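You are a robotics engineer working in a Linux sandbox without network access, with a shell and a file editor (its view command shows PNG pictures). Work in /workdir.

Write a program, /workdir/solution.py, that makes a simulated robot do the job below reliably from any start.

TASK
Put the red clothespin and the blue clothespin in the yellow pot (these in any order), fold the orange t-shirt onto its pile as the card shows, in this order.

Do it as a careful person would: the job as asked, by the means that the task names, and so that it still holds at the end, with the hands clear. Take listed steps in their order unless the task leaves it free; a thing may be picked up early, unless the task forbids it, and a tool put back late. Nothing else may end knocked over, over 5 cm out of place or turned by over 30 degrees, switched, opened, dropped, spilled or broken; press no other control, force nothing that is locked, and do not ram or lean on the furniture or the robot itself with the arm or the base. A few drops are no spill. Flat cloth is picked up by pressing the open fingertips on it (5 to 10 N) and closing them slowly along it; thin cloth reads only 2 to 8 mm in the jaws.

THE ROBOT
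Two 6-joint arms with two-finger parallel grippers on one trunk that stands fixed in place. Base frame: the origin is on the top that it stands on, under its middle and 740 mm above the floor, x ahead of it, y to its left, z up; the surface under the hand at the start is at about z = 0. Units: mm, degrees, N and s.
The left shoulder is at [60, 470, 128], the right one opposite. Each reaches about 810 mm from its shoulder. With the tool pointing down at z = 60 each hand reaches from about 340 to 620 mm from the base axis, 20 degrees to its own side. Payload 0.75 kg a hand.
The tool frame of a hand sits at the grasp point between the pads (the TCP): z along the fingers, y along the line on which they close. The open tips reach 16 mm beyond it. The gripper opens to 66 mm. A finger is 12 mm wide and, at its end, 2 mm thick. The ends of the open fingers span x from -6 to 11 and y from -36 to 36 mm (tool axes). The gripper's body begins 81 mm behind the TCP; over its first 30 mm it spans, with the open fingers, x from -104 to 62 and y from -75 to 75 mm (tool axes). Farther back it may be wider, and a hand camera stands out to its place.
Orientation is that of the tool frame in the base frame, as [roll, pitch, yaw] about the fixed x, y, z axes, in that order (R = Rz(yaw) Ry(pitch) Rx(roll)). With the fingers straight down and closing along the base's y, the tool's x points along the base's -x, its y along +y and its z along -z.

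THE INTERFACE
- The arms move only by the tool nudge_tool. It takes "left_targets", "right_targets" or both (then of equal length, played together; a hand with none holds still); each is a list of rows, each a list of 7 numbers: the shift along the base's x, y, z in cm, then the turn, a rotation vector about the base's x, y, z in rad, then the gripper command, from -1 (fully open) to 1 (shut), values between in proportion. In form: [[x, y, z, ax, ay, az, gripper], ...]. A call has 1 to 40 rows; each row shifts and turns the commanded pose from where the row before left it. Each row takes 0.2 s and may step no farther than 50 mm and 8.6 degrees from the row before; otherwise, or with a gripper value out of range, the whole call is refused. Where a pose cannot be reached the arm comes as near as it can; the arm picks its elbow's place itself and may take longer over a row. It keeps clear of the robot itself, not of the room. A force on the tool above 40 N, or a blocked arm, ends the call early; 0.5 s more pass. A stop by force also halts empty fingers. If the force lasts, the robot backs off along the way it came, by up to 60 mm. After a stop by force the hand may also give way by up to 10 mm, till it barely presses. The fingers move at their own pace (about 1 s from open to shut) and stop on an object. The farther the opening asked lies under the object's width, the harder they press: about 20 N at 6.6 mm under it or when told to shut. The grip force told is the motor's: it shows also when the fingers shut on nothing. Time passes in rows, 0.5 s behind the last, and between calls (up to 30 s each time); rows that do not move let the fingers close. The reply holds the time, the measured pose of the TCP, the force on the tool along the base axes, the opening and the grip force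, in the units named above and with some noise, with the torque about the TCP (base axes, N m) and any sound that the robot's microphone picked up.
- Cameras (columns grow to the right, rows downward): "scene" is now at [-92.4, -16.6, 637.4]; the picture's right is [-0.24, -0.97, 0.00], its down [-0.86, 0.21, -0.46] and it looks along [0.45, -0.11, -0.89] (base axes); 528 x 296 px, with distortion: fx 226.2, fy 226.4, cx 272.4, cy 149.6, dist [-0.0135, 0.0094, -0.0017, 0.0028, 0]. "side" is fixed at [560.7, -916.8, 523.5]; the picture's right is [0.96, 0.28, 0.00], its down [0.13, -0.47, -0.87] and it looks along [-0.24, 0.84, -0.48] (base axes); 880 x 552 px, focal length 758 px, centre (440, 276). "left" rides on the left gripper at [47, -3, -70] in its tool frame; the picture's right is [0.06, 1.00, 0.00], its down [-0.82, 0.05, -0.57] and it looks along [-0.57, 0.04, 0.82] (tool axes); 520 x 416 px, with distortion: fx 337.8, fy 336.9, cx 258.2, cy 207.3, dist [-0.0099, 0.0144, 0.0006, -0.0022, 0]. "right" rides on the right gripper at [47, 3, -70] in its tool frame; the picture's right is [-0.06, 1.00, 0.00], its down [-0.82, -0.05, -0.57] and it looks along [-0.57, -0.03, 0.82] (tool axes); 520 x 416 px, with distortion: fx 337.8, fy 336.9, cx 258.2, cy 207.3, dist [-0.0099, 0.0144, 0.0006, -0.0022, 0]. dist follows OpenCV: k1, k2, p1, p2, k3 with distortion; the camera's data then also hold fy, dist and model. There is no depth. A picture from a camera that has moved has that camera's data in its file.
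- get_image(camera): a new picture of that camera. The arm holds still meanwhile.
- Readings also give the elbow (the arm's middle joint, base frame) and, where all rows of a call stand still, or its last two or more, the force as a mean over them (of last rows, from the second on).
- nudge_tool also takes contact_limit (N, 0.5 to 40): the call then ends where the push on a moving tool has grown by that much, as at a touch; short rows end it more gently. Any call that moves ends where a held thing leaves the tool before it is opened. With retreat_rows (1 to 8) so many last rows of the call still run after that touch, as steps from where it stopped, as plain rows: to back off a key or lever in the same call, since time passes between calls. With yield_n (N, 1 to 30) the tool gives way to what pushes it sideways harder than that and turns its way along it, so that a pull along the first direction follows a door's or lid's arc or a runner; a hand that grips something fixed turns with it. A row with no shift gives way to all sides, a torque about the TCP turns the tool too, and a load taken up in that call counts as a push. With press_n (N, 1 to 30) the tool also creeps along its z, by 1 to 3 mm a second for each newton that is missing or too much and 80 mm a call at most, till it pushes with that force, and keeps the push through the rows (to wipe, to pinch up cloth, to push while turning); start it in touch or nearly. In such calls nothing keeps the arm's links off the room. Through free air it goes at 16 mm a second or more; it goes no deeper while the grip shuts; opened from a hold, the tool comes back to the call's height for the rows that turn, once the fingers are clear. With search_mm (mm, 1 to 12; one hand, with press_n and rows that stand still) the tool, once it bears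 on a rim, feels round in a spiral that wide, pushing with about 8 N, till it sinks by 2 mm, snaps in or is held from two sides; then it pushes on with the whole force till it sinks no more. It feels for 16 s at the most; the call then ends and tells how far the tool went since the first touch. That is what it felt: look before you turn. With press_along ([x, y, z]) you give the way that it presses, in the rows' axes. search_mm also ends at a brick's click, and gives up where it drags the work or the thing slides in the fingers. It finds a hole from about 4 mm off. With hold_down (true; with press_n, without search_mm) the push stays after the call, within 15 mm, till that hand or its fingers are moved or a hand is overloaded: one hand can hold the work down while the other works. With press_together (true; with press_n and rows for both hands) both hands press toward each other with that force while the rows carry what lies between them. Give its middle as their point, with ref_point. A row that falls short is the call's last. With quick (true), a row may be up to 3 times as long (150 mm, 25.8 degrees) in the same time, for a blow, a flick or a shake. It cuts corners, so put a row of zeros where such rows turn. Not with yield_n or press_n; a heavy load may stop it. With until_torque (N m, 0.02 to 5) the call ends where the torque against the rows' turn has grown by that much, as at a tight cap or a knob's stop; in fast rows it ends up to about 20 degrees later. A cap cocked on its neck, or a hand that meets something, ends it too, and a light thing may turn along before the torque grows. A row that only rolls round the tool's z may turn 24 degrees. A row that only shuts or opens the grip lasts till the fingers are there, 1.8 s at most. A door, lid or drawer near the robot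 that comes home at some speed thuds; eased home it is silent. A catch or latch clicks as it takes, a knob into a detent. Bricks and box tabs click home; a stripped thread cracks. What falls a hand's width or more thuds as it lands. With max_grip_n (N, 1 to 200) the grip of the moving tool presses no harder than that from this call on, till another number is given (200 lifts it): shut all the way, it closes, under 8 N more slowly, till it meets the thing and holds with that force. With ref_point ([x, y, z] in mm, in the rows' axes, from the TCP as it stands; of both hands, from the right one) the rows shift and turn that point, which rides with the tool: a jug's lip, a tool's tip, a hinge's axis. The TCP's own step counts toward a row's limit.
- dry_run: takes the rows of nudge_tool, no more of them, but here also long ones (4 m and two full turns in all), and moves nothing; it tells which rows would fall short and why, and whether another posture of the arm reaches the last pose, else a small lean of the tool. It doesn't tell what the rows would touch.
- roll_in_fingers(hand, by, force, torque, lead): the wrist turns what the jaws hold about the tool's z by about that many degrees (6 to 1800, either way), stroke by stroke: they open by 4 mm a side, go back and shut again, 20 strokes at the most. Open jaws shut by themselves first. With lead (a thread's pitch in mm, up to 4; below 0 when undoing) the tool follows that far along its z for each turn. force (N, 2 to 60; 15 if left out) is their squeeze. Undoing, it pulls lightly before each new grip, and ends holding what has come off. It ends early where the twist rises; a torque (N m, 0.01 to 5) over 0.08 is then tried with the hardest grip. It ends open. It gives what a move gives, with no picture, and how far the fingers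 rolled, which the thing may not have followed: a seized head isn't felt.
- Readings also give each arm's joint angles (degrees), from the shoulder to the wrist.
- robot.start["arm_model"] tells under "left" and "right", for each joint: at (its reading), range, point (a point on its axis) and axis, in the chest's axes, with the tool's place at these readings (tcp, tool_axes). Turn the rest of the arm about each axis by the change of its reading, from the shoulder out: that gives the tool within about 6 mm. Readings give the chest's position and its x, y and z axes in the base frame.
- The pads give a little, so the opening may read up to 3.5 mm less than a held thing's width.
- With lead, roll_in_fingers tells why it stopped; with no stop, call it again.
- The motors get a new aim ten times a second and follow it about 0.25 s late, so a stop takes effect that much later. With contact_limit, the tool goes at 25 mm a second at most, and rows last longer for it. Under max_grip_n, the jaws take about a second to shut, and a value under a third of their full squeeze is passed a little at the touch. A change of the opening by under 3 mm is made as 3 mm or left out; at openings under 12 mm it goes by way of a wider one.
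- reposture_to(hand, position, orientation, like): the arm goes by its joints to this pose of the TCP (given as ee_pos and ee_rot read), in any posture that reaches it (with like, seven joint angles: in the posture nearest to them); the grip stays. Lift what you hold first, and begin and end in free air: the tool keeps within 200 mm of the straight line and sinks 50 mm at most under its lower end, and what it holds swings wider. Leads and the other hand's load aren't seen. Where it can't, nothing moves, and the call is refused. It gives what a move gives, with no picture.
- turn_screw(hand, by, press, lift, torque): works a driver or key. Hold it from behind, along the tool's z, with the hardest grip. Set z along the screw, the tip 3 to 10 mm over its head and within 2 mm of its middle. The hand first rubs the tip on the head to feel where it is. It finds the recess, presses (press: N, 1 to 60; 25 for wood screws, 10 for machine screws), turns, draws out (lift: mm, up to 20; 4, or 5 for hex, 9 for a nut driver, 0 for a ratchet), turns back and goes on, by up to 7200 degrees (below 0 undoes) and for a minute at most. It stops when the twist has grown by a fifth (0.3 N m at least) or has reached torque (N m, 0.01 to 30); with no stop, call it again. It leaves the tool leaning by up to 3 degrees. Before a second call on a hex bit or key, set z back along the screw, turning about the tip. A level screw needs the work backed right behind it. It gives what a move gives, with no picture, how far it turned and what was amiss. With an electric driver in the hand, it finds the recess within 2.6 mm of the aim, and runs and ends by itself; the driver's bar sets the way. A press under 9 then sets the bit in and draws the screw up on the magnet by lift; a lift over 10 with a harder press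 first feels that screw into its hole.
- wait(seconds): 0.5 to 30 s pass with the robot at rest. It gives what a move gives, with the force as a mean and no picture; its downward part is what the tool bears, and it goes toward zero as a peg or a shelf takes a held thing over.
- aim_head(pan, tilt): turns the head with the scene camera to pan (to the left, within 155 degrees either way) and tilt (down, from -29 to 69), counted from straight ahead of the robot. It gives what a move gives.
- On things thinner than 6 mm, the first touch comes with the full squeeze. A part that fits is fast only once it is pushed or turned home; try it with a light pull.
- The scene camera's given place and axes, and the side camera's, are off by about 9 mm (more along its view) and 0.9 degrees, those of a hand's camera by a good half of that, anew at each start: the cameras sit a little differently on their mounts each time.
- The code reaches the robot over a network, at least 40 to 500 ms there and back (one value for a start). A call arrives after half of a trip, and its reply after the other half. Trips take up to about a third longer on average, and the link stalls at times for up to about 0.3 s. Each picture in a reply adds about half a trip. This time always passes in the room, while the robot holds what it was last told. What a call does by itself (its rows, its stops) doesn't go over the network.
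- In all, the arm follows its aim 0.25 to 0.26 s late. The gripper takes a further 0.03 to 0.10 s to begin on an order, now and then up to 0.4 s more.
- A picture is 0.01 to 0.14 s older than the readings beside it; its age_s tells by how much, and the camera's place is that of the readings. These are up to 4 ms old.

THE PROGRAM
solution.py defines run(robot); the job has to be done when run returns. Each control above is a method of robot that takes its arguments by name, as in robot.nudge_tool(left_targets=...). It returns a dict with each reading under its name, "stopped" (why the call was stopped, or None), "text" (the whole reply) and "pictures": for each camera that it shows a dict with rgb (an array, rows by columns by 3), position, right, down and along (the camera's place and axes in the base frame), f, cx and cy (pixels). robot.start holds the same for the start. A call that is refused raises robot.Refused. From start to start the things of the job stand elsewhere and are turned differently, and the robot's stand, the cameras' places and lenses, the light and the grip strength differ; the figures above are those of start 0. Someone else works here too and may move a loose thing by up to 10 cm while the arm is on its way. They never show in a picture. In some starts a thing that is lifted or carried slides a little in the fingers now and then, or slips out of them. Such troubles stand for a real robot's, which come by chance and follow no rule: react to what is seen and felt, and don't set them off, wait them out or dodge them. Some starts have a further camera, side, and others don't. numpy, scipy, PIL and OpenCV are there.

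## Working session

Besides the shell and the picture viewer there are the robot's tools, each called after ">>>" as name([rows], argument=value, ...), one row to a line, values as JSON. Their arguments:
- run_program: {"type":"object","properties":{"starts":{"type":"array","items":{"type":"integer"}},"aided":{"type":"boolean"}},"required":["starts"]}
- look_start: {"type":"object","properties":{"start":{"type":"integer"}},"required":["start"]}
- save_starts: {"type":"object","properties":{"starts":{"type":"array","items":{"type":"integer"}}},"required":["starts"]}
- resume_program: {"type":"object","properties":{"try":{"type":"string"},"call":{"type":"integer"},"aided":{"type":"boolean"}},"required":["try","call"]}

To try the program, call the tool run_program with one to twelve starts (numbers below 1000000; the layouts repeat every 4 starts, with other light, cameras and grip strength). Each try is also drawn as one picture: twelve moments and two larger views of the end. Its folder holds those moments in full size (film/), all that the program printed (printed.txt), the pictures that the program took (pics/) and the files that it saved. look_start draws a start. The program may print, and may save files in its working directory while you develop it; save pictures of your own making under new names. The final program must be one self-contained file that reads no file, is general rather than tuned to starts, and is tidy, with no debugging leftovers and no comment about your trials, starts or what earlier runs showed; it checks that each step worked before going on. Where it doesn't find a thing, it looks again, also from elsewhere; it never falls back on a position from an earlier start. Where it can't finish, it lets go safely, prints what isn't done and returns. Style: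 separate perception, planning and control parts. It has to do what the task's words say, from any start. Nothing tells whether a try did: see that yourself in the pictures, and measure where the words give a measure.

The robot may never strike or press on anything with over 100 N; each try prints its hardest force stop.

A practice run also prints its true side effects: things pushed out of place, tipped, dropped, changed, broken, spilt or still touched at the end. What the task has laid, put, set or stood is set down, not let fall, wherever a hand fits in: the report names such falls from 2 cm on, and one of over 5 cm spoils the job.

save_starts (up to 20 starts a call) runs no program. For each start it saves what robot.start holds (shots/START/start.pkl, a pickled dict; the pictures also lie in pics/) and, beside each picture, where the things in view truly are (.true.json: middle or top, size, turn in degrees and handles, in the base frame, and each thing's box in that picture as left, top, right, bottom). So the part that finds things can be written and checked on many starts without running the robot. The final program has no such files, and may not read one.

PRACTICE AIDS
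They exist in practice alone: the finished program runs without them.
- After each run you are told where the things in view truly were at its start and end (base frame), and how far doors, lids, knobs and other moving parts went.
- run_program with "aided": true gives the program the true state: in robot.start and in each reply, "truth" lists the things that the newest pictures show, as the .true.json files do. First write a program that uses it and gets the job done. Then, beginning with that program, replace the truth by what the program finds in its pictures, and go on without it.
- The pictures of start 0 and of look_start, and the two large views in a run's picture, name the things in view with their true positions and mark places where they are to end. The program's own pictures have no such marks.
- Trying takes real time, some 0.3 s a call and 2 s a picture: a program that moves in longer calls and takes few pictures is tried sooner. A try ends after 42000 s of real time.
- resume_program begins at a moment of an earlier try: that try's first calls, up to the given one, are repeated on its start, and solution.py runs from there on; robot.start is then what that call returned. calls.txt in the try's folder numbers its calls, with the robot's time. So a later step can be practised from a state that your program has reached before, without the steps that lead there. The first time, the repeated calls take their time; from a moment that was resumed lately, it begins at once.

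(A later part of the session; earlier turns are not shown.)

```bash
cd /workdir; cat p/3planning.py
```

```text
# ================================================================ planning: the arms' reach

HANDS = ('left', 'right')
SIDE = {'left': 1., 'right': -1.}
OTHER = {'left': 'right', 'right': 'left'}
SHOULDER = {hand: np.array([60., 470. * SIDE[hand], 128.]) for hand in HANDS}
UPPER_ARM, FOREARM, HAND = 306., 300., 216.
TIP = 16.           # the fingertips lie this far beyond the TCP
OPENING = 66.
EMPTY, FIRM = .1, 1.3       # what shut fingers read with nothing in them, and at least with a good hold on cloth
ROLL_RANGE = 166.
LONG_REACH = 575.   # beyond it a hand cannot point straight down at the top
UPRIGHT = np.zeros(2)

Pose = namedtuple('Pose', 'at turn gap', defaults=(None,) * 3)      # at: the point between the fingertips
# deeper: how the grasp is shifted after a miss; firm: what the shut fingers read with all the layers wanted
Grasp = namedtuple('Grasp', 'at yaw gap deeper lean height firm', defaults=(np.zeros(2), UPRIGHT, 18., FIRM))


def leaned(turn, lean):
    """Swings the fingertips toward a level vector, by as many degrees as it is long."""
    return spun(point(-turned(lean), 0) * math.pi / 180) @ turn


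def orient(yaw, lean=UPRIGHT):
    """Fingers down, closing across the heading yaw; then leaned."""
    return leaned(spun(UP * math.radians(yaw)) @ np.diag([-1., 1., -1.]), lean)


def yaw_of(turn):
    return heading(turn[:, 1]) - 90


def outward(hand, at):
    return unit(at[:2] - SHOULDER[hand][:2])


def joints(hand, at, turn):
    """Elbow-up joint angles: base, shoulder, elbow, forearm roll, wrist pitch, tool roll."""
    wrist = at - HAND * turn[:, 2] - SHOULDER[hand]
    span = norm(wrist)
    if not 150 < span < UPPER_ARM + FOREARM - 4:
        return None
    line = math.atan2(math.hypot(*wrist[:2]), wrist[2])
    upper = line - math.acos((UPPER_ARM ** 2 + span ** 2 - FOREARM ** 2) / (2 * UPPER_ARM * span))
    fore = line + math.acos((FOREARM ** 2 + span ** 2 - UPPER_ARM ** 2) / (2 * FOREARM * span))
    base = heading(wrist)
    ahead = compass(base)
    forearm = np.array([point(ahead * math.cos(fore), -math.sin(fore)), point(turned(ahead), 0),
                        point(ahead * math.sin(fore), math.cos(fore))])
    tool = forearm @ turn
    shoulder = math.degrees(upper) - 11.3
    return np.array([base, shoulder, math.degrees(fore) - shoulder, heading((tool[0, 2], -tool[1, 2])),
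                     math.degrees(math.acos(min(1., max(-1., tool[2, 2])))), heading((-tool[2, 0], -tool[2, 1]))])


def slack(hand, at, turn):
    """Degrees left before a joint's end, a straight elbow or a straight wrist."""
    angles = joints(hand, at, turn)
    if angles is None:
        return -90.
    _, shoulder, elbow, roll, pitch, _ = angles
    return min(70 - shoulder, shoulder + 100, elbow - 34, 170 - elbow, 160 - abs(roll), pitch - 14, 125 - pitch)


def tool_roll(hand, pose):
    angles = joints(hand, pose.at, pose.turn)
    return 0. if angles is None else angles[5]


def unwound(hand, before, pose):
    """The pose, rolled back as far as it would wind the wrist past its end."""
    start = tool_roll(hand, before)
    roll = start + wrap(tool_roll(hand, pose) - start)
    excess = roll - np.clip(roll, -ROLL_RANGE, ROLL_RANGE)
    return pose._replace(turn=pose.turn @ spun(UP * math.radians(excess)))


def reaching(hand, at, turn, way=None):
    """The turn, leaned along a way no farther than the arm needs to get there."""
    way = outward(hand, at) if way is None else way
    best, most = turn, slack(hand, at, turn)
    for degrees in [*range(2, 110, 2), *range(-2, -40, -2)]:
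        if most > 5:
            break
        tried = leaned(turn, way * degrees)
        left = slack(hand, at, tried)
        if left > most + .5:
            best, most = tried, left
    return best


def stance(hand, xy, z, yaw, lean=UPRIGHT, gap=None):
    """A pose within reach; what lean the reach asks for keeps both fingertips level, if it can."""
    at = point(xy, z)
    share = compass(yaw) @ outward(hand, at)
    turn = reaching(hand, at, orient(yaw, lean), compass(yaw) * np.sign(share) if abs(share) > .7 else None)
    return Pose(at, turn if slack(hand, at, turn) > 5 else reaching(hand, at, orient(yaw, lean)), gap)


def parked(hand):
    """Out of the head camera's sight of the top's middle, pot and pile."""
    return Pose(np.array([200., 400. * SIDE[hand], 285.]), orient(-40 * SIDE[hand]), OPENING)


def yaw_for(hand, at, closing):
    """The yaw at which the jaws close along a direction, with the wrist least rolled."""
    ahead = heading(outward(hand, at))
    return ahead + wrap(heading(closing) + 90 - ahead, 180)


def grasp_along(hand, at, closing, gap, deeper, **more):
    return Grasp(at, yaw_for(hand, at, closing), gap, deeper, **more)


def tilts(hand, at, closing):
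    """Whether a long reach would lean the hand so that only one of its open fingertips gets down."""
    return norm(at - SHOULDER[hand][:2]) > LONG_REACH and abs(closing @ outward(hand, at)) > .7


def can_pinch(hand, at, edge, reach=690.):
    return 175 < norm(at - SHOULDER[hand][:2]) < reach and at[0] < edge - 12 and norm(at) > 95


# ================================================================ planning: spreading the shirt

HEM_HAND, COLLAR_HAND = 'left', 'right'
DIAGONAL = 460.     # between the grasps on a hem corner and on the opposite sleeve
HEAP_AREA = 46000.
SURE_FIT = 480.

# How the shirt is held by two hands: their distance, how far it hangs down from them, the y of the
# hem hand, and for each hand the x at which it lets go and how much higher it goes than the other.
Drape = namedtuple('Drape', 'span depth hem_y ends lifts')


def free_lane(pot, pile):
    """The y range that pot and pile leave free."""
    ys = np.concatenate([box.corners()[:, 1] for box in (pot, pile) if box])
    return ys[ys < 0].max(initial=-330.), ys[ys > 0].min(initial=360.) - 10


def heap_grasp(mask, edge, pile):
    """A hand and a place well inside the cloth, as near to the top's middle as may be."""
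    depth = cv2.distanceTransform(mask.astype(np.uint8), cv2.DIST_L2, 5) * CELL
    merit = np.minimum(depth, 60) - .15 * np.linalg.norm(GRID - (280, -40), axis=-1)
    merit[~mask | (GRID[..., 0] > edge - 25) | (np.linalg.norm(GRID, axis=-1) < 100)] = -1e3
    at = GRID[np.unravel_index(merit.argmax(), merit.shape)]
    hand = COLLAR_HAND if can_pinch(COLLAR_HAND, at, edge, 620) else HEM_HAND
    return hand, Grasp(at, heading(outward(hand, at)), OPENING, height=40. + PILE_HEIGHT * (pile.beyond(at) < 30))


def tip_grasp(hand, tip, inward):
    """One finger beyond the tip and one on the cloth, or one on either side where that keeps them level."""
    if tilts(hand, tip, inward):
        return grasp_along(hand, tip + inward * 22, turned(inward), 50., 12 * inward)
    return grasp_along(hand, tip + inward * 12, inward, 50., 12 * inward)


def stray_grasp(mask, edge, attempt):
    """For cloth of unknown shape: a hand and an outlying tip, which is sought another way at each attempt."""
    way = compass((0, -45, 0, 45)[attempt % 4])
    for hand in HANDS[::-1] if way[1] < 0 else HANDS:
        tip, inward = tip_of(mask, lambda rim: rim @ way - [1e3 * (not can_pinch(hand, at, edge)) for at in rim])
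        if can_pinch(hand, tip, edge):
            return hand, tip_grasp(hand, tip, inward)
    raise Trouble('the t-shirt lies out of reach')


def hang_pose(hand, z=540.):
    xy = np.array([370., -65. * SIDE[hand]])
    return stance(hand, xy, z, heading(outward(hand, xy)))


def trail_way(hand, length, lane, to_the_end):
    """Lays the hanging shirt down so that its lowest tip ends alone, where the other hand reaches it."""
    top = np.clip(length + 15, 220, 540)
    xy = np.array([165., np.clip(190. * SIDE[hand], lane[0] + 80, lane[1] - 80)])
    heights = [max(top - 250, 60)] + [45] * to_the_end
    return [hang_pose(hand, top)] + [stance(hand, xy, z, heading(outward(hand, xy))) for z in heights]


def sleeve_grasp(fit, side):
    """On a sleeve's upper edge, a little beyond the shoulder seam; None unless that lies flat and free."""
    uv = 182 * side, 350
    at, overlap = fit.place(*uv), fit.overlap(*uv)
    worse, better = sorted(fit.seen(part, side) for part in ('sleeve', 'cuff'))
    if fit.score + 100 * worse < SURE_FIT + 20 or better < .6 or overlap > -5 or fit.crease.depth(at) < 70:
        return None
    out = fit.way(*uv, (.55 * side, .84))
    if tilts(COLLAR_HAND, at, out):
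        return grasp_along(COLLAR_HAND, at - 4 * out, turned(outward(COLLAR_HAND, at)), 40., -6 * out)
    if overlap > -40:
        return grasp_along(COLLAR_HAND, at + 6 * out, out, 34., -3 * out)
    far = norm(at - SHOULDER[COLLAR_HAND][:2]) > LONG_REACH
    return grasp_along(COLLAR_HAND, at, out if far else fit.way(*uv, (.94 * side, .34)), 44., -6 * out)


def hem_grasp(mask, fit, side, gap=44.):
    """On a hem corner that lies flat and free, or is drawn out to a tip at the crease; else None."""
    uv = 156 * side, 0
    corner = fit.place(*uv)
    flat = fit.crease.depth(corner) > 70
    out, within = (fit.way(*uv, (.7 * side, -.7)), 45) if flat else (unit(corner - fit.place(0, 200)), 100)
    places = [corner] + [fit.place(110 * side, 0)] * int(fit.crease.depth(corner) > 150)     # a far corner may lag

    def astray(points):
        return np.min([np.linalg.norm(points - at, axis=-1) for at in places], 0) > within

    tip, inward = tip_of(mask, lambda points: points @ out - 1e3 * astray(points))
    if fit.score < SURE_FIT or astray(tip) or flat and fit.overlap(143 * side, 16) > -15:
        return None
    if flat and norm(tip - SHOULDER[HEM_HAND][:2]) < 600:
        return grasp_along(HEM_HAND, tip + fit.way(*uv, (-gap / 4 * side, 14)), fit.way(*uv, (1, 0)), gap, -5 * out)
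    return tip_grasp(HEM_HAND, tip, inward)


def side_grasps(mask, fit, edge, gap=44.):
    """A hem corner and the sleeve of the same side, if the hands that are to hold them reach them."""
    for side in (1, -1):
        grasps = {HEM_HAND: hem_grasp(mask, fit, side, gap), COLLAR_HAND: sleeve_grasp(fit, side)}
        if all(grasp and can_pinch(hand, grasp.at, edge) for hand, grasp in grasps.items()):
            line = grasps[COLLAR_HAND].at - grasps[HEM_HAND].at
            if 280 < norm(line) < 400 and abs(wrap(heading(line) + 90)) < 75:
                return grasps
    return None


def corner_grasp(mask, fit, edge):
    """A sleeve for the collar hand or a hem corner for the hem hand; the shirt then hangs by a diagonal."""
    sides = sorted((1, -1), key=lambda side: -fit.place(156 * side, 0)[0])
    options = [(COLLAR_HAND, sleeve_grasp(fit, side)) for side in sides]
    options += [(HEM_HAND, hem_grasp(mask, fit, side)) for side in sides]
    return next(((hand, grasp) for hand, grasp in options if grasp and can_pinch(hand, grasp.at, edge)), None)


def diagonal_drape(lane, reached=DIAGONAL):
    """Where the soft arms fell short of the span they hold less than a diagonal, and so they ease off."""
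    span = max(DIAGONAL - 5 * max(DIAGONAL - 16 - reached, 0), 345.)
    hem_y = min(max(DIAGONAL / 2, lane[0] + 35 + DIAGONAL), lane[1] - 20) - (DIAGONAL - span) / 2
    return Drape(span, 320., hem_y, dict.fromkeys(HANDS, 135.), dict.fromkeys(HANDS, 0.))


def side_drape(grasps, lane):
    span = np.clip(norm(grasps[HEM_HAND].at - grasps[COLLAR_HAND].at) + 10, 342, 356)
    hem_y = min(max(200., lane[0] + 12 + SHIRT_LENGTH), lane[1] - 15) - 14
    return Drape(span, 405., hem_y, {HEM_HAND: 98., COLLAR_HAND: 68.}, {HEM_HAND: 0., COLLAR_HAND: 50.})


def drape_y(hand, drape):
    return drape.hem_y - drape.span * (hand != HEM_HAND)


def raising_ways(held, drape, edge):
    """Lifts the shirt by both hands and hangs it beyond the top's edge."""
    line = (held[HEM_HAND].at - held[COLLAR_HAND].at)[:2]
    swing = wrap(90 - heading(line))
    middle = ((held[HEM_HAND].at + held[COLLAR_HAND].at)[:2] / 2 + (edge - 110, drape.hem_y - drape.span / 2)) / 2
    ways = {}
    for hand, (at, turn, _) in held.items():
        yaw = yaw_of(turn)
        between = middle + compass(heading(line) + .7 * swing) * SIDE[hand] * min(norm(line), drape.span) / 2
        hanging = stance(hand, (edge + 45, drape_y(hand, drape)), drape.depth + drape.lifts[hand] / 2, yaw + swing)
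        ways[hand] = [stance(hand, at, max(at[2], 60), yaw), stance(hand, between, .55 * drape.depth, yaw + .7 * swing),
                      stance(hand, hanging.at - (105, 5 * SIDE[hand], 0), hanging.at[2], yaw + swing), hanging]
    return ways


def laying_ways(held, drape, edge):
    """Draws the hanging shirt back over the top's edge, which smooths it."""
    ways = {}
    for hand, pose in held.items():
        y, lift, low = drape_y(hand, drape), drape.lifts[hand], .53 * drape.depth
        ways[hand] = [stance(hand, (x, y - inward * SIDE[hand]), z, yaw_of(pose.turn)) for x, inward, z in (
            (edge + 50, 0, low + lift), (edge - 60 - .6 * lift, 0, .46 * low + .9 * lift),
            (edge - 200 - .8 * lift, 0, 44 + .4 * lift), (drape.ends[hand], 4, 16))]
    return ways


def lies_flat(fit, held, leeway):
    """Spread out, with the hem on the hem hand's side and both hands on the near edge."""
    hem, sleeve = (fit.frame.local(held[hand].at[:2]) for hand in (HEM_HAND, COLLAR_HAND))
    parts = fit.seen('hem', 1, (156, 0)), fit.seen('side', 1), fit.seen('sleeve', 1), fit.seen('shoulder', 1)
    return (abs(wrap(heading(fit.frame.up) + 90)) < 12 and min(parts) > .75 and abs(fit.frame.scale - 1.02) < .055
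            and all(np.abs(hem - (-135, 20)) < 30 + leeway) and all(np.abs(sleeve - (-163, 350)) < 36 + leeway))


# ================================================================ planning: folding

NEAR, FAR = -1, 1       # the shirt's sides, by the sign of u
CHEST_HALF = 85.        # half the folded shirt's width
HEM_HALF = {NEAR: 74., FAR: 61.}    # the hem ends beneath and spreads on the way, so it is made narrower
SPARE = {NEAR: 8.5, FAR: 5.5}       # by how much a fold comes to lie within the line aimed at
HEM_FROM, HEM_TO = 22., {NEAR: 344., FAR: 350.}     # the v at which the hem is taken and laid down
SLEEVE_HOLD = -162.     # the u at which the collar hand holds the flat shirt
FLAP_GAP = 32.          # a small opening gathers little of a flap
STRIP_ROWS = np.arange(50., 331., 20.)

# leans: each hand's own; backward: added on the way; steep: how soon the hands rise to their full arch
Fold = namedtuple('Fold', 'ends height leans backward steep')


def fold_line(side, v):
    return side * np.interp(v, (20, 350), (HEM_HALF[side], CHEST_HALF))


def strip_misses(mask, frame):
    """By how much, along u, each edge misses its fold line, in each row."""
    edges = np.array([edges_at(mask, frame, v=v) for v in STRIP_ROWS]).T
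    return {side: edge - fold_line(side, STRIP_ROWS) for side, edge in zip((NEAR, FAR), edges)}


def centred(mask, frame):
    """The frame, moved to the middle of the strip's chest; the near shoulder will open a little when it hangs."""
    middle = np.mean([edges_at(mask, frame, v=v) for v in STRIP_ROWS[-6:]])
    return frame._replace(origin=frame.place(middle - 3, 0))


def collar_hand_error(frame, held):
    """How much farther along u the collar hand is than it reads, judged by its hold on the flat shirt."""
    return np.clip(.3 * (SLEEVE_HOLD - frame.local(held[COLLAR_HAND].at[:2])[0]), -7, 7)


def side_fold(frame, held, side, error):
    """Takes the held edge to its mirror image across that side's fold line."""
    hem, chest = (frame.place(fold_line(side, v) + SPARE[side] * side, v) for v in (20, 350))
    line = Line(hem, turned(unit(chest - hem)))
    ends = {hand: line.mirrored(pose.at[:2]) for hand, pose in held.items()}
    ends[COLLAR_HAND] -= 2 * error * frame.across
    return Fold(ends, 17., dict.fromkeys(HANDS, UPRIGHT), 30., 6.)


def hem_fold(mask, frame):
    """Each hand takes one folded edge by the hem, with all its layers; returns the grasps and the fold."""
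    edges = dict(zip((NEAR, FAR), edges_at(mask, frame, v=HEM_FROM + 3)))
    shift = -np.mean(list(edges.values()))
    grasps, ends = {}, {}
    for hand, side in ((HEM_HAND, FAR), (COLLAR_HAND, NEAR)):
        inward = -side * frame.across
        grasps[hand] = grasp_along(hand, frame.place(edges[side] - 12 * side, HEM_FROM), inward, 50., 4 * inward,
                                   lean=17 * inward, height=24., firm=2.3)
        ends[hand] = frame.place(edges[side] + shift - 9 * side, HEM_TO[side])
    return grasps, Fold(ends, 34., {hand: grasp.lean for hand, grasp in grasps.items()}, 0., 2.5)


def fold_ways(held, fold):
    """An arch from each hand to its end, the hand leaning back from what it lays down."""
    ways = {}
    for hand, (at, turn, _) in held.items():
        travel = fold.ends[hand] - at[:2]
        ways[hand] = []
        for part in np.arange(1, 7) / 6:
            arch = .39 * norm(travel) * math.sin(math.pi * part) * min(fold.steep * part, 1)
            ways[hand].append(stance(hand, at[:2] + travel * (1 - math.cos(math.pi * part)) / 2,
                                     12 + (fold.height - 12) * part + arch,
                                     yaw_of(turn), fold.leans[hand] - unit(travel) * fold.backward * part))
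    return ways


def packet_lengths(mask, frame):
    """From the collar to the folded end, on either side."""
    return [frame.scale * (SHIRT_LENGTH - edges_at(mask, frame, u=side * CARRY_HALF)[0]) for side in (NEAR, FAR)]


def packet_faults(mask, frame, pile):
    """By how much a shirt with its hem folded up is skewed, too long or short, and too wide."""
    lengths = packet_lengths(mask, frame)
    u, v = frame.local(GRID[mask]).T
    return abs(lengths[0] - lengths[1]), abs(np.mean(lengths) - pile.length), np.abs(u).max() - CHEST_HALF


# ================================================================ planning: onto the pile

DOCK_X, DOCK_HEADING = 288., -13.       # where both hands reach the pile
CARRY_HALF = 62.    # half the distance between the hands on the folded end
CARRY_LEAN = 20.
CARRY_DEPTH = 14.   # how far within the folded end they hold it
END_LEAD = 4.       # how far the folded end is ahead of the fingertips that draw it


def packet_grasps(mask, frame):
    """The folded end, to either side of the collar's axis, with one finger of each hand scooping under it."""
    grasps = {}
    for hand in HANDS:
        u = SIDE[hand] * CARRY_HALF / frame.scale
        grasps[hand] = Grasp(frame.place(u, edges_at(mask, frame, u=u)[0] + CARRY_DEPTH), heading(frame.across), 54.,
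                             8 * frame.up, frame.way(-SIDE[hand] * (CARRY_LEAN - 2), 20), 34., 4.4)
    return grasps


def dock_for(grasps, pile):
    """The pile's place beside the folded shirt, with room for the hands between them."""
    y = max(grasp.at[1] for grasp in grasps.values()) + 82 + pile.width / 2
    return pile._replace(middle=np.array([DOCK_X, max(y, 130.)]), axis=compass(DOCK_HEADING))


def carry_pair(middle, z, yaw, lean=UPRIGHT):
    """Both hands side by side, leaned apart so that their bodies clear each other."""
    return {hand: stance(hand, middle + SIDE[hand] * CARRY_HALF * compass(yaw), z, yaw,
                         lean - SIDE[hand] * CARRY_LEAN * compass(yaw)) for hand in HANDS}


def pair_over(pile, along, above, lean):
    return carry_pair(pile.middle + along * pile.axis, PILE_HEIGHT + above, heading(turned(pile.axis)), -lean * pile.axis)


def packet_ways(grasps, frame, pile):
    """Lifts the folded end, turns the chest to the robot and leans the shirt against the pile's near edge."""
    start = np.mean([grasp.at for grasp in grasps.values()], 0)
    top = norm(frame.place(0, SHIRT_LENGTH) - start) + 38
    yaw, last_yaw = heading(frame.across), heading(turned(pile.axis))
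    lifted, before = start + 60 * frame.up, pile.middle - 172 * pile.axis
    pairs = [carry_pair(start + 25 * frame.up, 90, yaw), carry_pair(lifted, 190, yaw), carry_pair(lifted, top, yaw)]
    pairs += [carry_pair(lifted + (before - lifted) * part, top, yaw + (last_yaw - yaw) * part)
              for part in (.25, .5, .75, 1)]
    pairs += [pair_over(pile, -148, top - 40, 0), pair_over(pile, -86, 140, 10)]
    return {hand: [pair[hand] for pair in pairs] for hand in HANDS}


def drawing_pairs(pile, length):
    """The stops at which a folded shirt of some length is drawn farther onto the pile, till it lies on its middle."""
    last = .6 * length - 19
    return [pair_over(pile, *stop) for stop in ((14, 76, 25), (last - 30, 40, 38), (last, 36, 40), (last, 26, 40))]


def drawing_misses(mask, frame, goals, held):
    """How each hand has to shift for the drawn shirt to be as far on as planned, and along the pile's middle."""
    end = np.mean([edges_at(mask, frame, u=side * (CARRY_HALF - 14))[1] for side in (NEAR, FAR)])
    rows = np.linspace(-85, end - 25, 10)
    middles = [np.mean(edges_at(mask, frame, v=v)) for v in rows]
    front, back = np.polyval(np.polyfit(rows, middles, 1), (end, rows[0]))
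    short = frame.local(goals['left'].at[:2])[1] + END_LEAD - end
    skew = (held['left'].at - held['right'].at)[:2] @ frame.up / 2
    steer = np.clip(skew - .4 * (back - 3), -5, 5) - skew
    return {hand: np.clip(point(frame.way(-front, short + SIDE[hand] * steer), max(goal.at[2] - held[hand].at[2], 0)), -25, 25)
            for hand, goal in goals.items()}


def lay_faults(mask, pile):
    """By how much a shirt on the pile differs from it in size, misses its edges, and sticks out of its own box."""
    rim = rim_of(mask)[0]
    local = Frame(pile.middle, pile.axis).local(rim)
    full = np.array([pile.width + 14, pile.length + 18])        # with its rounded sides and its collar's points
    misses = np.array([local.max(0), -local.min(0)]) - full / 2
    return np.abs(misses.sum(0)).max(), np.abs(misses).max(), box_of(mask).beyond(rim).max()


def pile_track(pile, goal):
    """The places on the arc that takes the pile nearest to a goal; pushed on a long side, it goes square to that."""
    travel = goal.middle[1] - pile.middle[1]

    def place(turn, part):
        chord = turned(compass(heading(pile.axis) + turn * part / 2))
        return pile._replace(middle=pile.middle + chord * travel * part / chord[1],
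                             axis=compass(heading(pile.axis) + turn * part))

    def miss(turn):
        end = place(turn, 1)
        return math.hypot(norm(end.middle - goal.middle), 3 * wrap(heading(end.axis) - heading(goal.axis)))

    best = min(np.linspace(-1, 1, 31) * math.degrees(abs(travel) / 400), key=miss)
    return [place(best, part) for part in np.linspace(0, 1, 2 + int(abs(travel) / 35))]


def pile_push(pile, goal):
    """A hand, its touches on the pile's side, each with the way into it, and where they leave the pile."""
    track = pile_track(pile, goal)
    sign = math.copysign(1, goal.middle[1] - pile.middle[1])
    touches = [(place.middle - sign * turned(place.axis) * (place.width / 2 + 4), sign * turned(place.axis))
               for place in track]
    if sign < 0 or touches[0][0][1] > 130:
        return 'left', touches, track[-1]
    count = sum(at[1] < 178 for at, _ in touches)
    return 'right', touches[:count], track[count - 1]
```

```bash
cd /workdir; cat p/2perception.py
```

```text
# ================================================================ perception

CELL = 2.
GRID = np.array([-80., -660.]) + CELL * np.stack(np.mgrid[:350, :660], -1)
COLOURS = {'orange': (11, 37, .36), 'yellow': (39, 68, .4), 'red': (-20, 10, .36),
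           'blue': (176, 245, .25), 'green': (80, 175, .09)}    # hue from, hue to, least saturation
PIN_HEIGHT, POT_HEIGHT, PILE_HEIGHT = 17., 40., 42.
RIM_WIDTH = 8.

# Half of the spread shirt's outline as (u, v): each part with the corner at which it ends.
HALF_OUTLINE = (('hem', (156, 0)), ('side', (157, 247)), ('armpit', (194, 238)), ('cuff', (248, 315)),
                ('sleeve', (146, 382)), ('shoulder', (52, 425)), ('neck', (0, 416)))
TELLING = {'hem': .6, 'side': .6, 'armpit': 2., 'cuff': 1.6, 'sleeve': 1.2, 'shoulder': 1., 'neck': 1.4}
SHIRT_LENGTH = 425.
CHEST_PRINT = (0., 308.)


class View:
    """One picture with its camera's geometry."""

    def __init__(self, picture, shift=(0., 0., 0.), twist=np.eye(3)):
        self.rgb = np.asarray(picture['rgb'])
        self.eye = np.asarray(picture['position'], float) + shift
        self.axes = twist @ np.column_stack([picture[name] for name in ('right', 'down', 'along')])
        self.lens = np.array([[picture['f'], 0, picture['cx']],
                              [0, picture.get('fy', picture['f']), picture['cy']], [0, 0, 1.]])
        self.dist = np.asarray(picture.get('dist', np.zeros(5)), float)

    def pixels(self, points):
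        local = (np.asarray(points, float) - self.eye) @ self.axes
        x, y = np.moveaxis(np.clip(local[..., :2] / np.maximum(local[..., 2:], 1e-3), -2.5, 2.5), -1, 0)
        k1, k2, p1, p2, k3 = self.dist
        r2 = x * x + y * y
        radial = 1 + r2 * (k1 + r2 * (k2 + r2 * k3))
        bent = np.stack([x * radial + 2 * p1 * x * y + p2 * (r2 + 2 * x * x),
                         y * radial + p1 * (r2 + 2 * y * y) + 2 * p2 * x * y], -1)
        return bent * np.diag(self.lens)[:2] + self.lens[:2, 2]

    def sample(self, image, points):
        return cv2.remap(image, self.pixels(points).astype(np.float32), None, cv2.INTER_LINEAR)

    def table_white(self):
        """The colour of the bare top, by which a picture's cast is taken out."""
        colours = self.sample(self.rgb, np.insert(GRID[70:240:2, 80:-80:2], 2, 0, -1)).reshape(-1, 3).astype(float)
        pale = colours[(np.ptp(colours, axis=1) < .3 * colours.max(1)) & (colours.min(1) > 60)]
        if len(pale) < 50:
            return np.full(3, 200.)
        return np.median(pale[pale.sum(1) >= np.median(pale.sum(1))], 0)


class Sheet:
    """A picture redrawn on a plane, true to scale for things in that plane."""

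    def __init__(self, view, white, points):
        rgb = view.sample((view.rgb / white).astype(np.float32), points)
        hue, self.saturation, self.value = cv2.split(cv2.cvtColor(rgb, cv2.COLOR_RGB2HSV))
        # Glare cuts off red and so turns orange toward yellow, but it leaves orange its greater share of blue.
        glaring = (rgb[..., 0] * white[0] > 240) & (rgb[..., 2] > .47 * rgb[..., 1]) & (hue > 30) & (hue < 50)
        self.hue = np.where(glaring, 30., wrap(hue - 120) + 120)

    def mask(self, colour, strength=1.):
        first, last, least = COLOURS[colour]
        return (self.hue > first) & (self.hue < last) & (self.saturation > least * strength) & (self.value > .12)


def grown(mask, by):
    size = 2 * int(round(abs(by) / CELL)) + 1
    change = cv2.dilate if by > 0 else cv2.erode
    return change(mask.astype(np.uint8), cv2.getStructuringElement(cv2.MORPH_ELLIPSE, (size, size))) > 0


def patches(mask):
    """The largest connected parts of a mask, largest first."""
    count, labels, stats, _ = cv2.connectedComponentsWithStats(mask.astype(np.uint8))
    return [labels == 1 + index for index in np.argsort(-stats[1:count, cv2.CC_STAT_AREA])[:6]]


def area(mask):
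    return mask.sum() * CELL ** 2


def solid(mask, least):
    """The largest patch of a mask without specks and holes, or None if it is under an area."""
    for patch in patches(grown(grown(grown(mask, -2), 4), -2))[:1]:
        rim = cv2.findContours(patch.astype(np.uint8), cv2.RETR_EXTERNAL, cv2.CHAIN_APPROX_SIMPLE)[0]
        whole = cv2.fillPoly(np.zeros(patch.shape, np.uint8), rim, 1) > 0
        if area(whole) > least:
            return whole
    return None


def drawn(polygon):
    cells = np.round((polygon - GRID[0, 0]) / CELL).astype(np.int32)[:, ::-1]
    return cv2.fillPoly(np.zeros(GRID.shape[:2], np.uint8), [cells], 1) > 0


def hull(mask):
    """The convex shape around a mask's largest patch and the patches near it."""
    points = GRID[grown(grown(mask, -2), 2)]
    near = points[np.linalg.norm(points - GRID[patches(mask)[0]].mean(0), axis=1) < 120]
    return drawn(cv2.convexHull(near.astype(np.float32))[:, 0])


def rim_of(mask):
    """The points of a patch's outline with their outward directions."""
    rim = max(cv2.findContours(mask.astype(np.uint8), cv2.RETR_EXTERNAL, cv2.CHAIN_APPROX_NONE)[0], key=len)
    columns, rows = rim[::2, 0].T
    slope = np.stack(np.gradient(cv2.GaussianBlur(mask.astype(np.float32), (0, 0), 2.)), -1)[rows, columns]
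    normals = -slope / np.maximum(np.linalg.norm(slope, axis=1, keepdims=True), 1e-6)
    return GRID[rows, columns] + normals * CELL / 2, normals


def box_of(mask):
    """The box along a patch's straight sides; round corners and small bumps do not count."""
    points, normals = rim_of(mask)
    angles = np.degrees(np.arctan2(normals[:, 1], normals[:, 0]))
    angle = max(range(90), key=lambda tried: np.sum(np.abs(wrap(angles - tried, 90)) < 10))
    for _ in range(3):
        ways = np.array([compass(angle + quarter) for quarter in (0, 90, 180, 270)])
        sides = [points[normals @ way > .9] if np.sum(normals @ way > .9) > 3 else points for way in ways]
        reach = [np.percentile(side @ way, 60) for side, way in zip(sides, ways)]
        moments = np.zeros(2)
        for side, way, far in zip(sides, ways, reach):
            near = side[np.abs(side @ way - far) < 7]
            if len(near) > 3:
                along, out = (near - near.mean(0)) @ turned(way), (near - near.mean(0)) @ way
                moments += along @ along, -along @ out
        angle += heading(moments)
    middle = ways[0] * (reach[0] - reach[2]) / 2 + ways[1] * (reach[1] - reach[3]) / 2
    return Box(middle, ways[0], reach[0] + reach[2], reach[1] + reach[3])


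def shirt_model(step=6.):
    """Points along the spread shirt's outline, their outward directions, their parts, and the polygon."""
    points, normals, parts = [], [], []
    corners = np.array([(0, 0)] + [corner for _, corner in HALF_OUTLINE], float)
    for side in (1, -1):
        for (part, _), start, end in zip(HALF_OUTLINE, corners, corners[1:]):
            count = round(norm(end - start) / step)
            points += [(start + (end - start) * (index + .5) / count) * (side, 1) for index in range(count)]
            normals += [-turned(unit(end - start)) * (side, 1)] * count
            parts += [(part, side)] * count
    return np.array(points), np.array(normals), parts, np.vstack([corners, corners[-2:0:-1] * (-1, 1)])


MODEL_POINTS, MODEL_NORMALS, MODEL_PARTS, MODEL_POLYGON = shirt_model()
MODEL_WEIGHTS = np.array([TELLING[part] for part, _ in MODEL_PARTS])


def likely_frames(points, normals, crease, count=16, cell=10., size=140):
    """Lets each pair of like-facing points of picture and model vote for where the shirt lies."""
    corner = points.mean(0) - cell * size / 2
    middle = np.array([0., SHIRT_LENGTH / 2])
    middles = corner + cell * (np.stack(np.mgrid[:size, :size], -1) + .5)
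    found = []
    for angle in range(0, 360, 4):
        frame = Frame(np.zeros(2), compass(angle))
        seen, modelled = np.nonzero(normals @ frame.way(MODEL_NORMALS).T > .96)
        cells = ((points[seen] - frame.way(MODEL_POINTS - middle)[modelled] - corner) / cell).astype(int)
        votes = np.bincount(np.clip(cells, 0, size - 1) @ (size, 1), MODEL_WEIGHTS[modelled], size * size)
        votes = cv2.GaussianBlur(votes.reshape(size, size), (3, 3), .7)
        votes[crease.depth(middles) < (90 if abs(frame.up @ crease.normal) < .24 else -15)] = 0
        for _ in range(2):
            row, column = np.unravel_index(votes.argmax(), votes.shape)
            found.append((votes[row, column], frame._replace(origin=middles[row, column] - frame.way(middle))))
            votes[max(row - 4, 0):row + 5, max(column - 4, 0):column + 5] = 0
    frames = []
    for _, frame in sorted(found, key=lambda entry: -entry[0]):
        if not any(frame.up @ kept.up > .985 and norm(frame.place(middle) - kept.place(middle)) < 40 for kept in frames):
            frames.append(frame)
        if len(frames) == count:
            break
    return frames


def straight_edge(points, normals, outward):
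    """The line along the longest straight piece of an outline that faces about outward."""
    facing = points[normals @ outward > .8]
    if len(facing) < 8:
        raise Trouble('no straight edge is seen')

    def along(angle):
        depths = facing @ compass(angle)
        near = np.abs(depths - depths[:, None]) < 4
        return facing[near[near.sum(1).argmax()]]

    piece = max((along(heading(outward) + change) for change in range(-20, 21, 2)), key=len)
    normal = np.linalg.eigh(np.cov(piece.T))[1][:, 0]
    return Line(piece.mean(0), normal * math.copysign(1, -normal @ outward))


class Outline:
    """Points with their outward directions, onto which a frame's marks can be drawn."""

    def __init__(self, points, normals):
        self.points = points
        self.tree = cKDTree(np.hstack([points, normals * 16]))

    def snapped(self, start, marks, mark_normals, reaches, stiffness):
        """The best frame near a first guess, and by how much each mark misses. Stiffness: of turn and scale."""
        frame = start
        for reach in reaches:
            placed, ways = frame.place(marks), frame.way(mark_normals)
            misses, nearest = self.tree.query(np.hstack([placed, ways * 16]))
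            weights = np.maximum(1 - (misses / reach) ** 2, 0)[:, None]
            middle = placed.mean(0)
            levers = (placed - middle) / 200
            effects = weights * np.column_stack([ways, np.sum(levers * ways[:, ::-1] * (1, -1), 1), np.sum(levers * ways, 1)])
            offsets = np.sum((self.points[nearest] - placed) * ways * weights, 1)
            strayed = 200 * np.array([start.across @ frame.up, frame.scale - start.scale])
            *shift, turn, growth = np.linalg.solve(effects.T @ effects + np.diag([.3, .3, *stiffness]),
                                                   effects.T @ offsets - (0, 0, *(strayed * stiffness)))
            frame = Frame(np.zeros(2), unit(frame.up + frame.across * turn / 200), frame.scale + growth / 200)
            frame = frame._replace(origin=middle + shift - frame.place(marks.mean(0)))
        return frame, misses


class Fit(namedtuple('Fit', 'frame crease score found')):
    """The shirt as a flat model whose part before the crease is folded over; found marks its outline's points."""

    def place(self, u, v):
        at = self.frame.place(u, v)
        return at if self.crease.depth(at) > 0 else self.crease.mirrored(at)

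    def way(self, u, v, way):
        way = self.frame.way(way)
        return way if self.crease.depth(self.frame.place(u, v)) > 0 else self.crease.mirrored_ways(way)

    def seen(self, part, side, near=None):
        """The share of a part of the outline that was found; of all of it, or of what is near a point (u, v)."""
        chosen = np.array([name == (part, side) for name in MODEL_PARTS])
        if near is not None:
            chosen &= np.linalg.norm(MODEL_POINTS - near, axis=1) < 90
        return self.found[chosen].mean()

    def overlap(self, u, v):
        """How deep a point lies within the part on the crease's other side; below zero clear of it."""
        twin = self.frame.local(self.crease.mirrored(self.frame.place(u, v)))
        return cv2.pointPolygonTest(MODEL_POLYGON.astype(np.float32), tuple(twin.tolist()), True)


def fit_shirt(mask):
    """Lays the model on a patch, as a shirt comes to lie that is drawn toward the robot by two points."""
    points, normals = rim_of(mask)
    crease = straight_edge(points, normals, -AHEAD)
    free = (crease.depth(points) > 14) | (normals @ crease.normal > -.7)
    points = np.vstack([points[free], crease.mirrored(points[free])])
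    normals = np.vstack([normals[free], crease.mirrored_ways(normals[free])])
    outline, beyond, wide = Outline(points, normals), crease.depth(GRID) > 0, grown(mask, 10)

    def refined(guess):
        frame, misses = outline.snapped(guess, MODEL_POINTS, MODEL_NORMALS, (22, 18, 15, 13, 11, 10, 10, 10), (.1, 4))
        polygon = frame.place(MODEL_POLYGON)
        covered = drawn(polygon) | drawn(crease.mirrored(polygon))
        amiss = area(mask & beyond & ~grown(covered, 10)) / 30 + area(covered & beyond & ~wide) / 60
        return Fit(frame, crease, 6 * MODEL_WEIGHTS @ np.maximum(1 - (misses / 14) ** 2, 0) - amiss, misses < 14)

    return max(map(refined, likely_frames(points, normals, crease)), key=lambda fit: fit.score)


def lasting_part(u, v):
    """The near fold and the collar of a shirt, which the later folds leave as they are."""
    return (u < -40) & (v > 30) | (u < 70) & (v > 385)


class Landmarks:
    """A patch's outline, or a part of it, in a frame's own axes; by it the frame is found again."""

    def __init__(self, mask, frame, part=None):
        points, normals = rim_of(mask)
        kept = part(*frame.local(points).T) if part else slice(None)
        self.marks = frame.local(points[kept])
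        self.normals = normals[kept] @ np.array([frame.across, frame.up]).T

    def track(self, mask, frame, from_v=-np.inf):
        """Where the frame has been dragged to, by the marks beyond some v."""
        kept = self.marks[:, 1] > from_v
        return Outline(*rim_of(mask)).snapped(frame, self.marks[kept], self.normals[kept],
                                              (40, 32, 25, 18, 14, 11, 9, 9), (.5, 1e3))[0]

    def follow(self, mask, up):
        """Where the frame has gone with the whole patch, however far, if it points about along up."""
        return self.track(mask, Frame(rim_of(mask)[0].mean(0) - Frame(0, up).way(self.marks.mean(0)), up))


def tip_of(mask, merit):
    """The point of a patch's outline with most merit, and the direction from there into the cloth."""
    points, _ = rim_of(mask)
    tip = points[np.argmax(merit(points))]
    cloth = GRID[mask]
    return tip, unit(cloth[np.linalg.norm(cloth - tip, axis=1) < 45].mean(0) - tip)


def edges_at(mask, frame, u=None, v=None):
    """The least and greatest u that a patch covers at some v, or the other way round."""
    us, vs = frame.local(GRID[mask]).T
    line = vs[np.abs(us - u) < 5] if v is None else us[np.abs(vs - v) < 5]
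    if not len(line):
        raise Trouble('the t-shirt is no longer where it was laid')
    return line.min(), line.max()


class Scene:
    """What one picture shows on the top."""

    def __init__(self, view, edge=None):
        self.view = view
        self.white = view.table_white()
        self.plans = {}
        self.edge = edge or self.front_edge()
        self.top = (GRID[..., 0] > -10) & (GRID[..., 0] < self.edge + 25) & (np.abs(GRID[..., 1]) < 610)

    def plan(self, z):
        if z not in self.plans:
            self.plans[z] = Sheet(self.view, self.white, np.insert(GRID, 2, z, -1))
        return self.plans[z]

    def footprint(self, colour, *heights):
        """What has a colour at all these heights; so the sides of a thick thing do not widen it."""
        return np.all([self.top] + [self.plan(z).mask(colour) for z in heights], 0)

    def front_edge(self):
        """How far ahead the top ends."""
        bare = (self.plan(0).saturation < .09) & (self.plan(0).value > .6)
        share = bare[:, np.abs(GRID[0, :, 1]) < 280].mean(1)
        rows = np.flatnonzero(GRID[:, 0, 0] > 380)[:-5]
        drops = [share[row - 5:row].mean() - share[row:row + 5].mean() for row in rows]
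        return float(GRID[rows[np.argmax(drops)], 0, 0])

    def pot(self):
        masks = [self.footprint('yellow', z) for z in (4, POT_HEIGHT - 2)]
        if any(solid(mask, 1500) is None for mask in masks):
            return None
        mask = solid(hull(masks[0]) & hull(masks[1]), 4000)
        return None if mask is None else box_of(mask)

    def way_into_pot(self, colour, held, pin, pot):
        """In a hand's picture, the level way from the held pin's middle to the pot's; None if one is not seen.

        Both are cut off by the picture's near edge, so they are measured from their far ends."""
        axes, middles = np.array([pot.axis, turned(pot.axis)]), []
        for shade, z, box, within in (('yellow', POT_HEIGHT, pot, 125), (colour, held[2] + PIN_HEIGHT - 2, pin, 60)):
            near = np.linalg.norm(GRID - held[:2], axis=-1) < within
            along, across = axes @ GRID[self.footprint(shade, z) & near].T
            if len(along) < 20 or shade == 'yellow' and abs(np.ptp(across) - pot.width) > 25:
                return None
            middles.append((np.sort(along)[-3] - box.length / 2, np.percentile(across, (.5, 99.5)).mean()))
        return np.subtract(*middles) @ axes

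    def in_pot(self, colour):
        """In a picture from above, whether a pin lies in the pot and clear of its rim. Glare may pale it there."""
        pot = self.pot()
        if pot is None:
            return False
        beyond = pot.beyond(GRID)
        found = self.plan(POT_HEIGHT - 2).mask(colour, np.where(beyond < -RIM_WIDTH, .5, 1.)) & (beyond < 20)
        return area(found) > 250 and np.percentile(beyond[found], 99) < -RIM_WIDTH

    def pile(self, least=20000):
        mask = solid(self.footprint('green', PILE_HEIGHT - 14, PILE_HEIGHT - 4), least)
        return None if mask is None else box_of(mask).facing(AHEAD)

    def shirt_on_pile(self):
        return self.shirt(PILE_HEIGHT + 7, PILE_HEIGHT + 25)

    def shirt_on_slope(self, frame, held):
        """The shirt as it runs along a frame on the pile up to a point at which it is held."""
        heights = np.interp(frame.local(GRID)[..., 1], (-100, frame.local(held[:2])[1]), (PILE_HEIGHT + 10, held[2] + 3))
        return solid(Sheet(self.view, self.white, np.dstack([GRID, heights])).mask('orange') & self.top, 6000)

    def pin(self, colour, z=PIN_HEIGHT / 2, within=True):
        mask = self.footprint(colour, z) & within
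        for other in ('orange', 'green'):
            large = solid(self.footprint(other, z), 9000)
            if large is not None:
                mask &= ~grown(large, 12 if other == 'orange' else 30)
        for patch in patches(grown(mask, 4)):
            if 350 < area(patch & mask) < 3200:
                points = GRID[patch & mask]
                axis = np.linalg.eigh(np.cov(points.T))[1][:, 1]
                along, across = ((points - points.mean(0)) @ way for way in (axis, turned(axis)))
                if 45 < np.ptp(along) < 110 and np.ptp(across) < 42:
                    middle = points.mean(0) + axis * (along.min() + along.max()) / 2
                    return Box(middle, axis, np.ptp(along), np.ptp(across))
        return None

    def shirt(self, *heights):
        return solid(self.footprint('orange', *heights), 6000)

    def shows_print(self, frame):
        chest = np.linalg.norm(GRID - frame.place(CHEST_PRINT), axis=-1) < 32
        return area(chest & ~self.plan(4).mask('orange')) > 400

    def wrinkles(self, frame):
        """How dark, in percent, the darkest streaks on the shirt's back are."""
        u, v = np.moveaxis(frame.local(GRID), -1, 0)
        cloth = grown(self.plan(4).mask('orange'), -6).astype(np.float32)
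        light = np.log(self.plan(4).value + .02) * cloth
        fine, coarse = (cv2.GaussianBlur(light, (0, 0), size) / (cv2.GaussianBlur(cloth, (0, 0), size) + 1e-4)
                        for size in (2., 9.))
        back = (cloth > 0) & (u > -95) & (u < 130) & (v > 40) & (v < 350)
        return 100 * np.percentile((coarse - fine)[back], 99) if back.any() else 100.

    def hanging_length(self, held):
        """How far the shirt hangs down from a point."""
        way = unit(held[:2] - self.view.eye[:2])
        drop, aside = np.mgrid[0:held[2]:CELL, -170:170:CELL]
        points = held - drop[..., None] * UP + aside[..., None] * point(turned(way), 0)
        mask = solid(Sheet(self.view, self.white, points).mask('orange'), 1000)
        return 0. if mask is None else float(drop[mask].max())


def find_fingertips(view, at, turn):
    """The pixel of the shut fingers' point, which is darker than its shadow on the top; None if unclear."""
    tip, root = view.pixels([at, at - 36 * turn[:, 2]])
    way = unit(tip - root)
    scale = norm(at - view.eye) / view.lens[0, 0]
    along, across = np.mgrid[-70:60, -60:61] / scale
    pixels = (tip + along[..., None] * way + across[..., None] * turned(way)).astype(np.float32)
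    light = cv2.remap((view.rgb / view.table_white()).max(2).astype(np.float32), pixels, None, cv2.INTER_CUBIC)
    dark = light < np.percentile(light[10:50, 35:-35], 20) + .11
    labels = cv2.connectedComponents(dark.astype(np.uint8))[1]
    finger = labels == np.bincount(labels[10:50][dark[10:50]]).argmax()
    last = np.flatnonzero(finger.any(1))[-1]
    if 25 < last < 125 and finger[last - 8].sum() <= 22 and finger[last - 20].sum() <= 36:
        return pixels[last, int(round(np.nonzero(finger[last - 4:last + 1])[1].mean()))]
    return None


def fit_camera(picture, tips, pixels):
    """The shift and turn of a camera that put the fingertips where they were seen."""
    def camera(change):
        return change[:3], spun(change[3:] / 1000)

    def misses(change):
        seen = (View(picture, *camera(change)).pixels(tips) - pixels).ravel()
        return np.r_[seen / np.sqrt(1 + np.abs(seen) / 2) / 1.2, change[:3] / 8, change[3:] / 14]

    return camera(least_squares(misses, np.zeros(6), x_scale=10).x)
```

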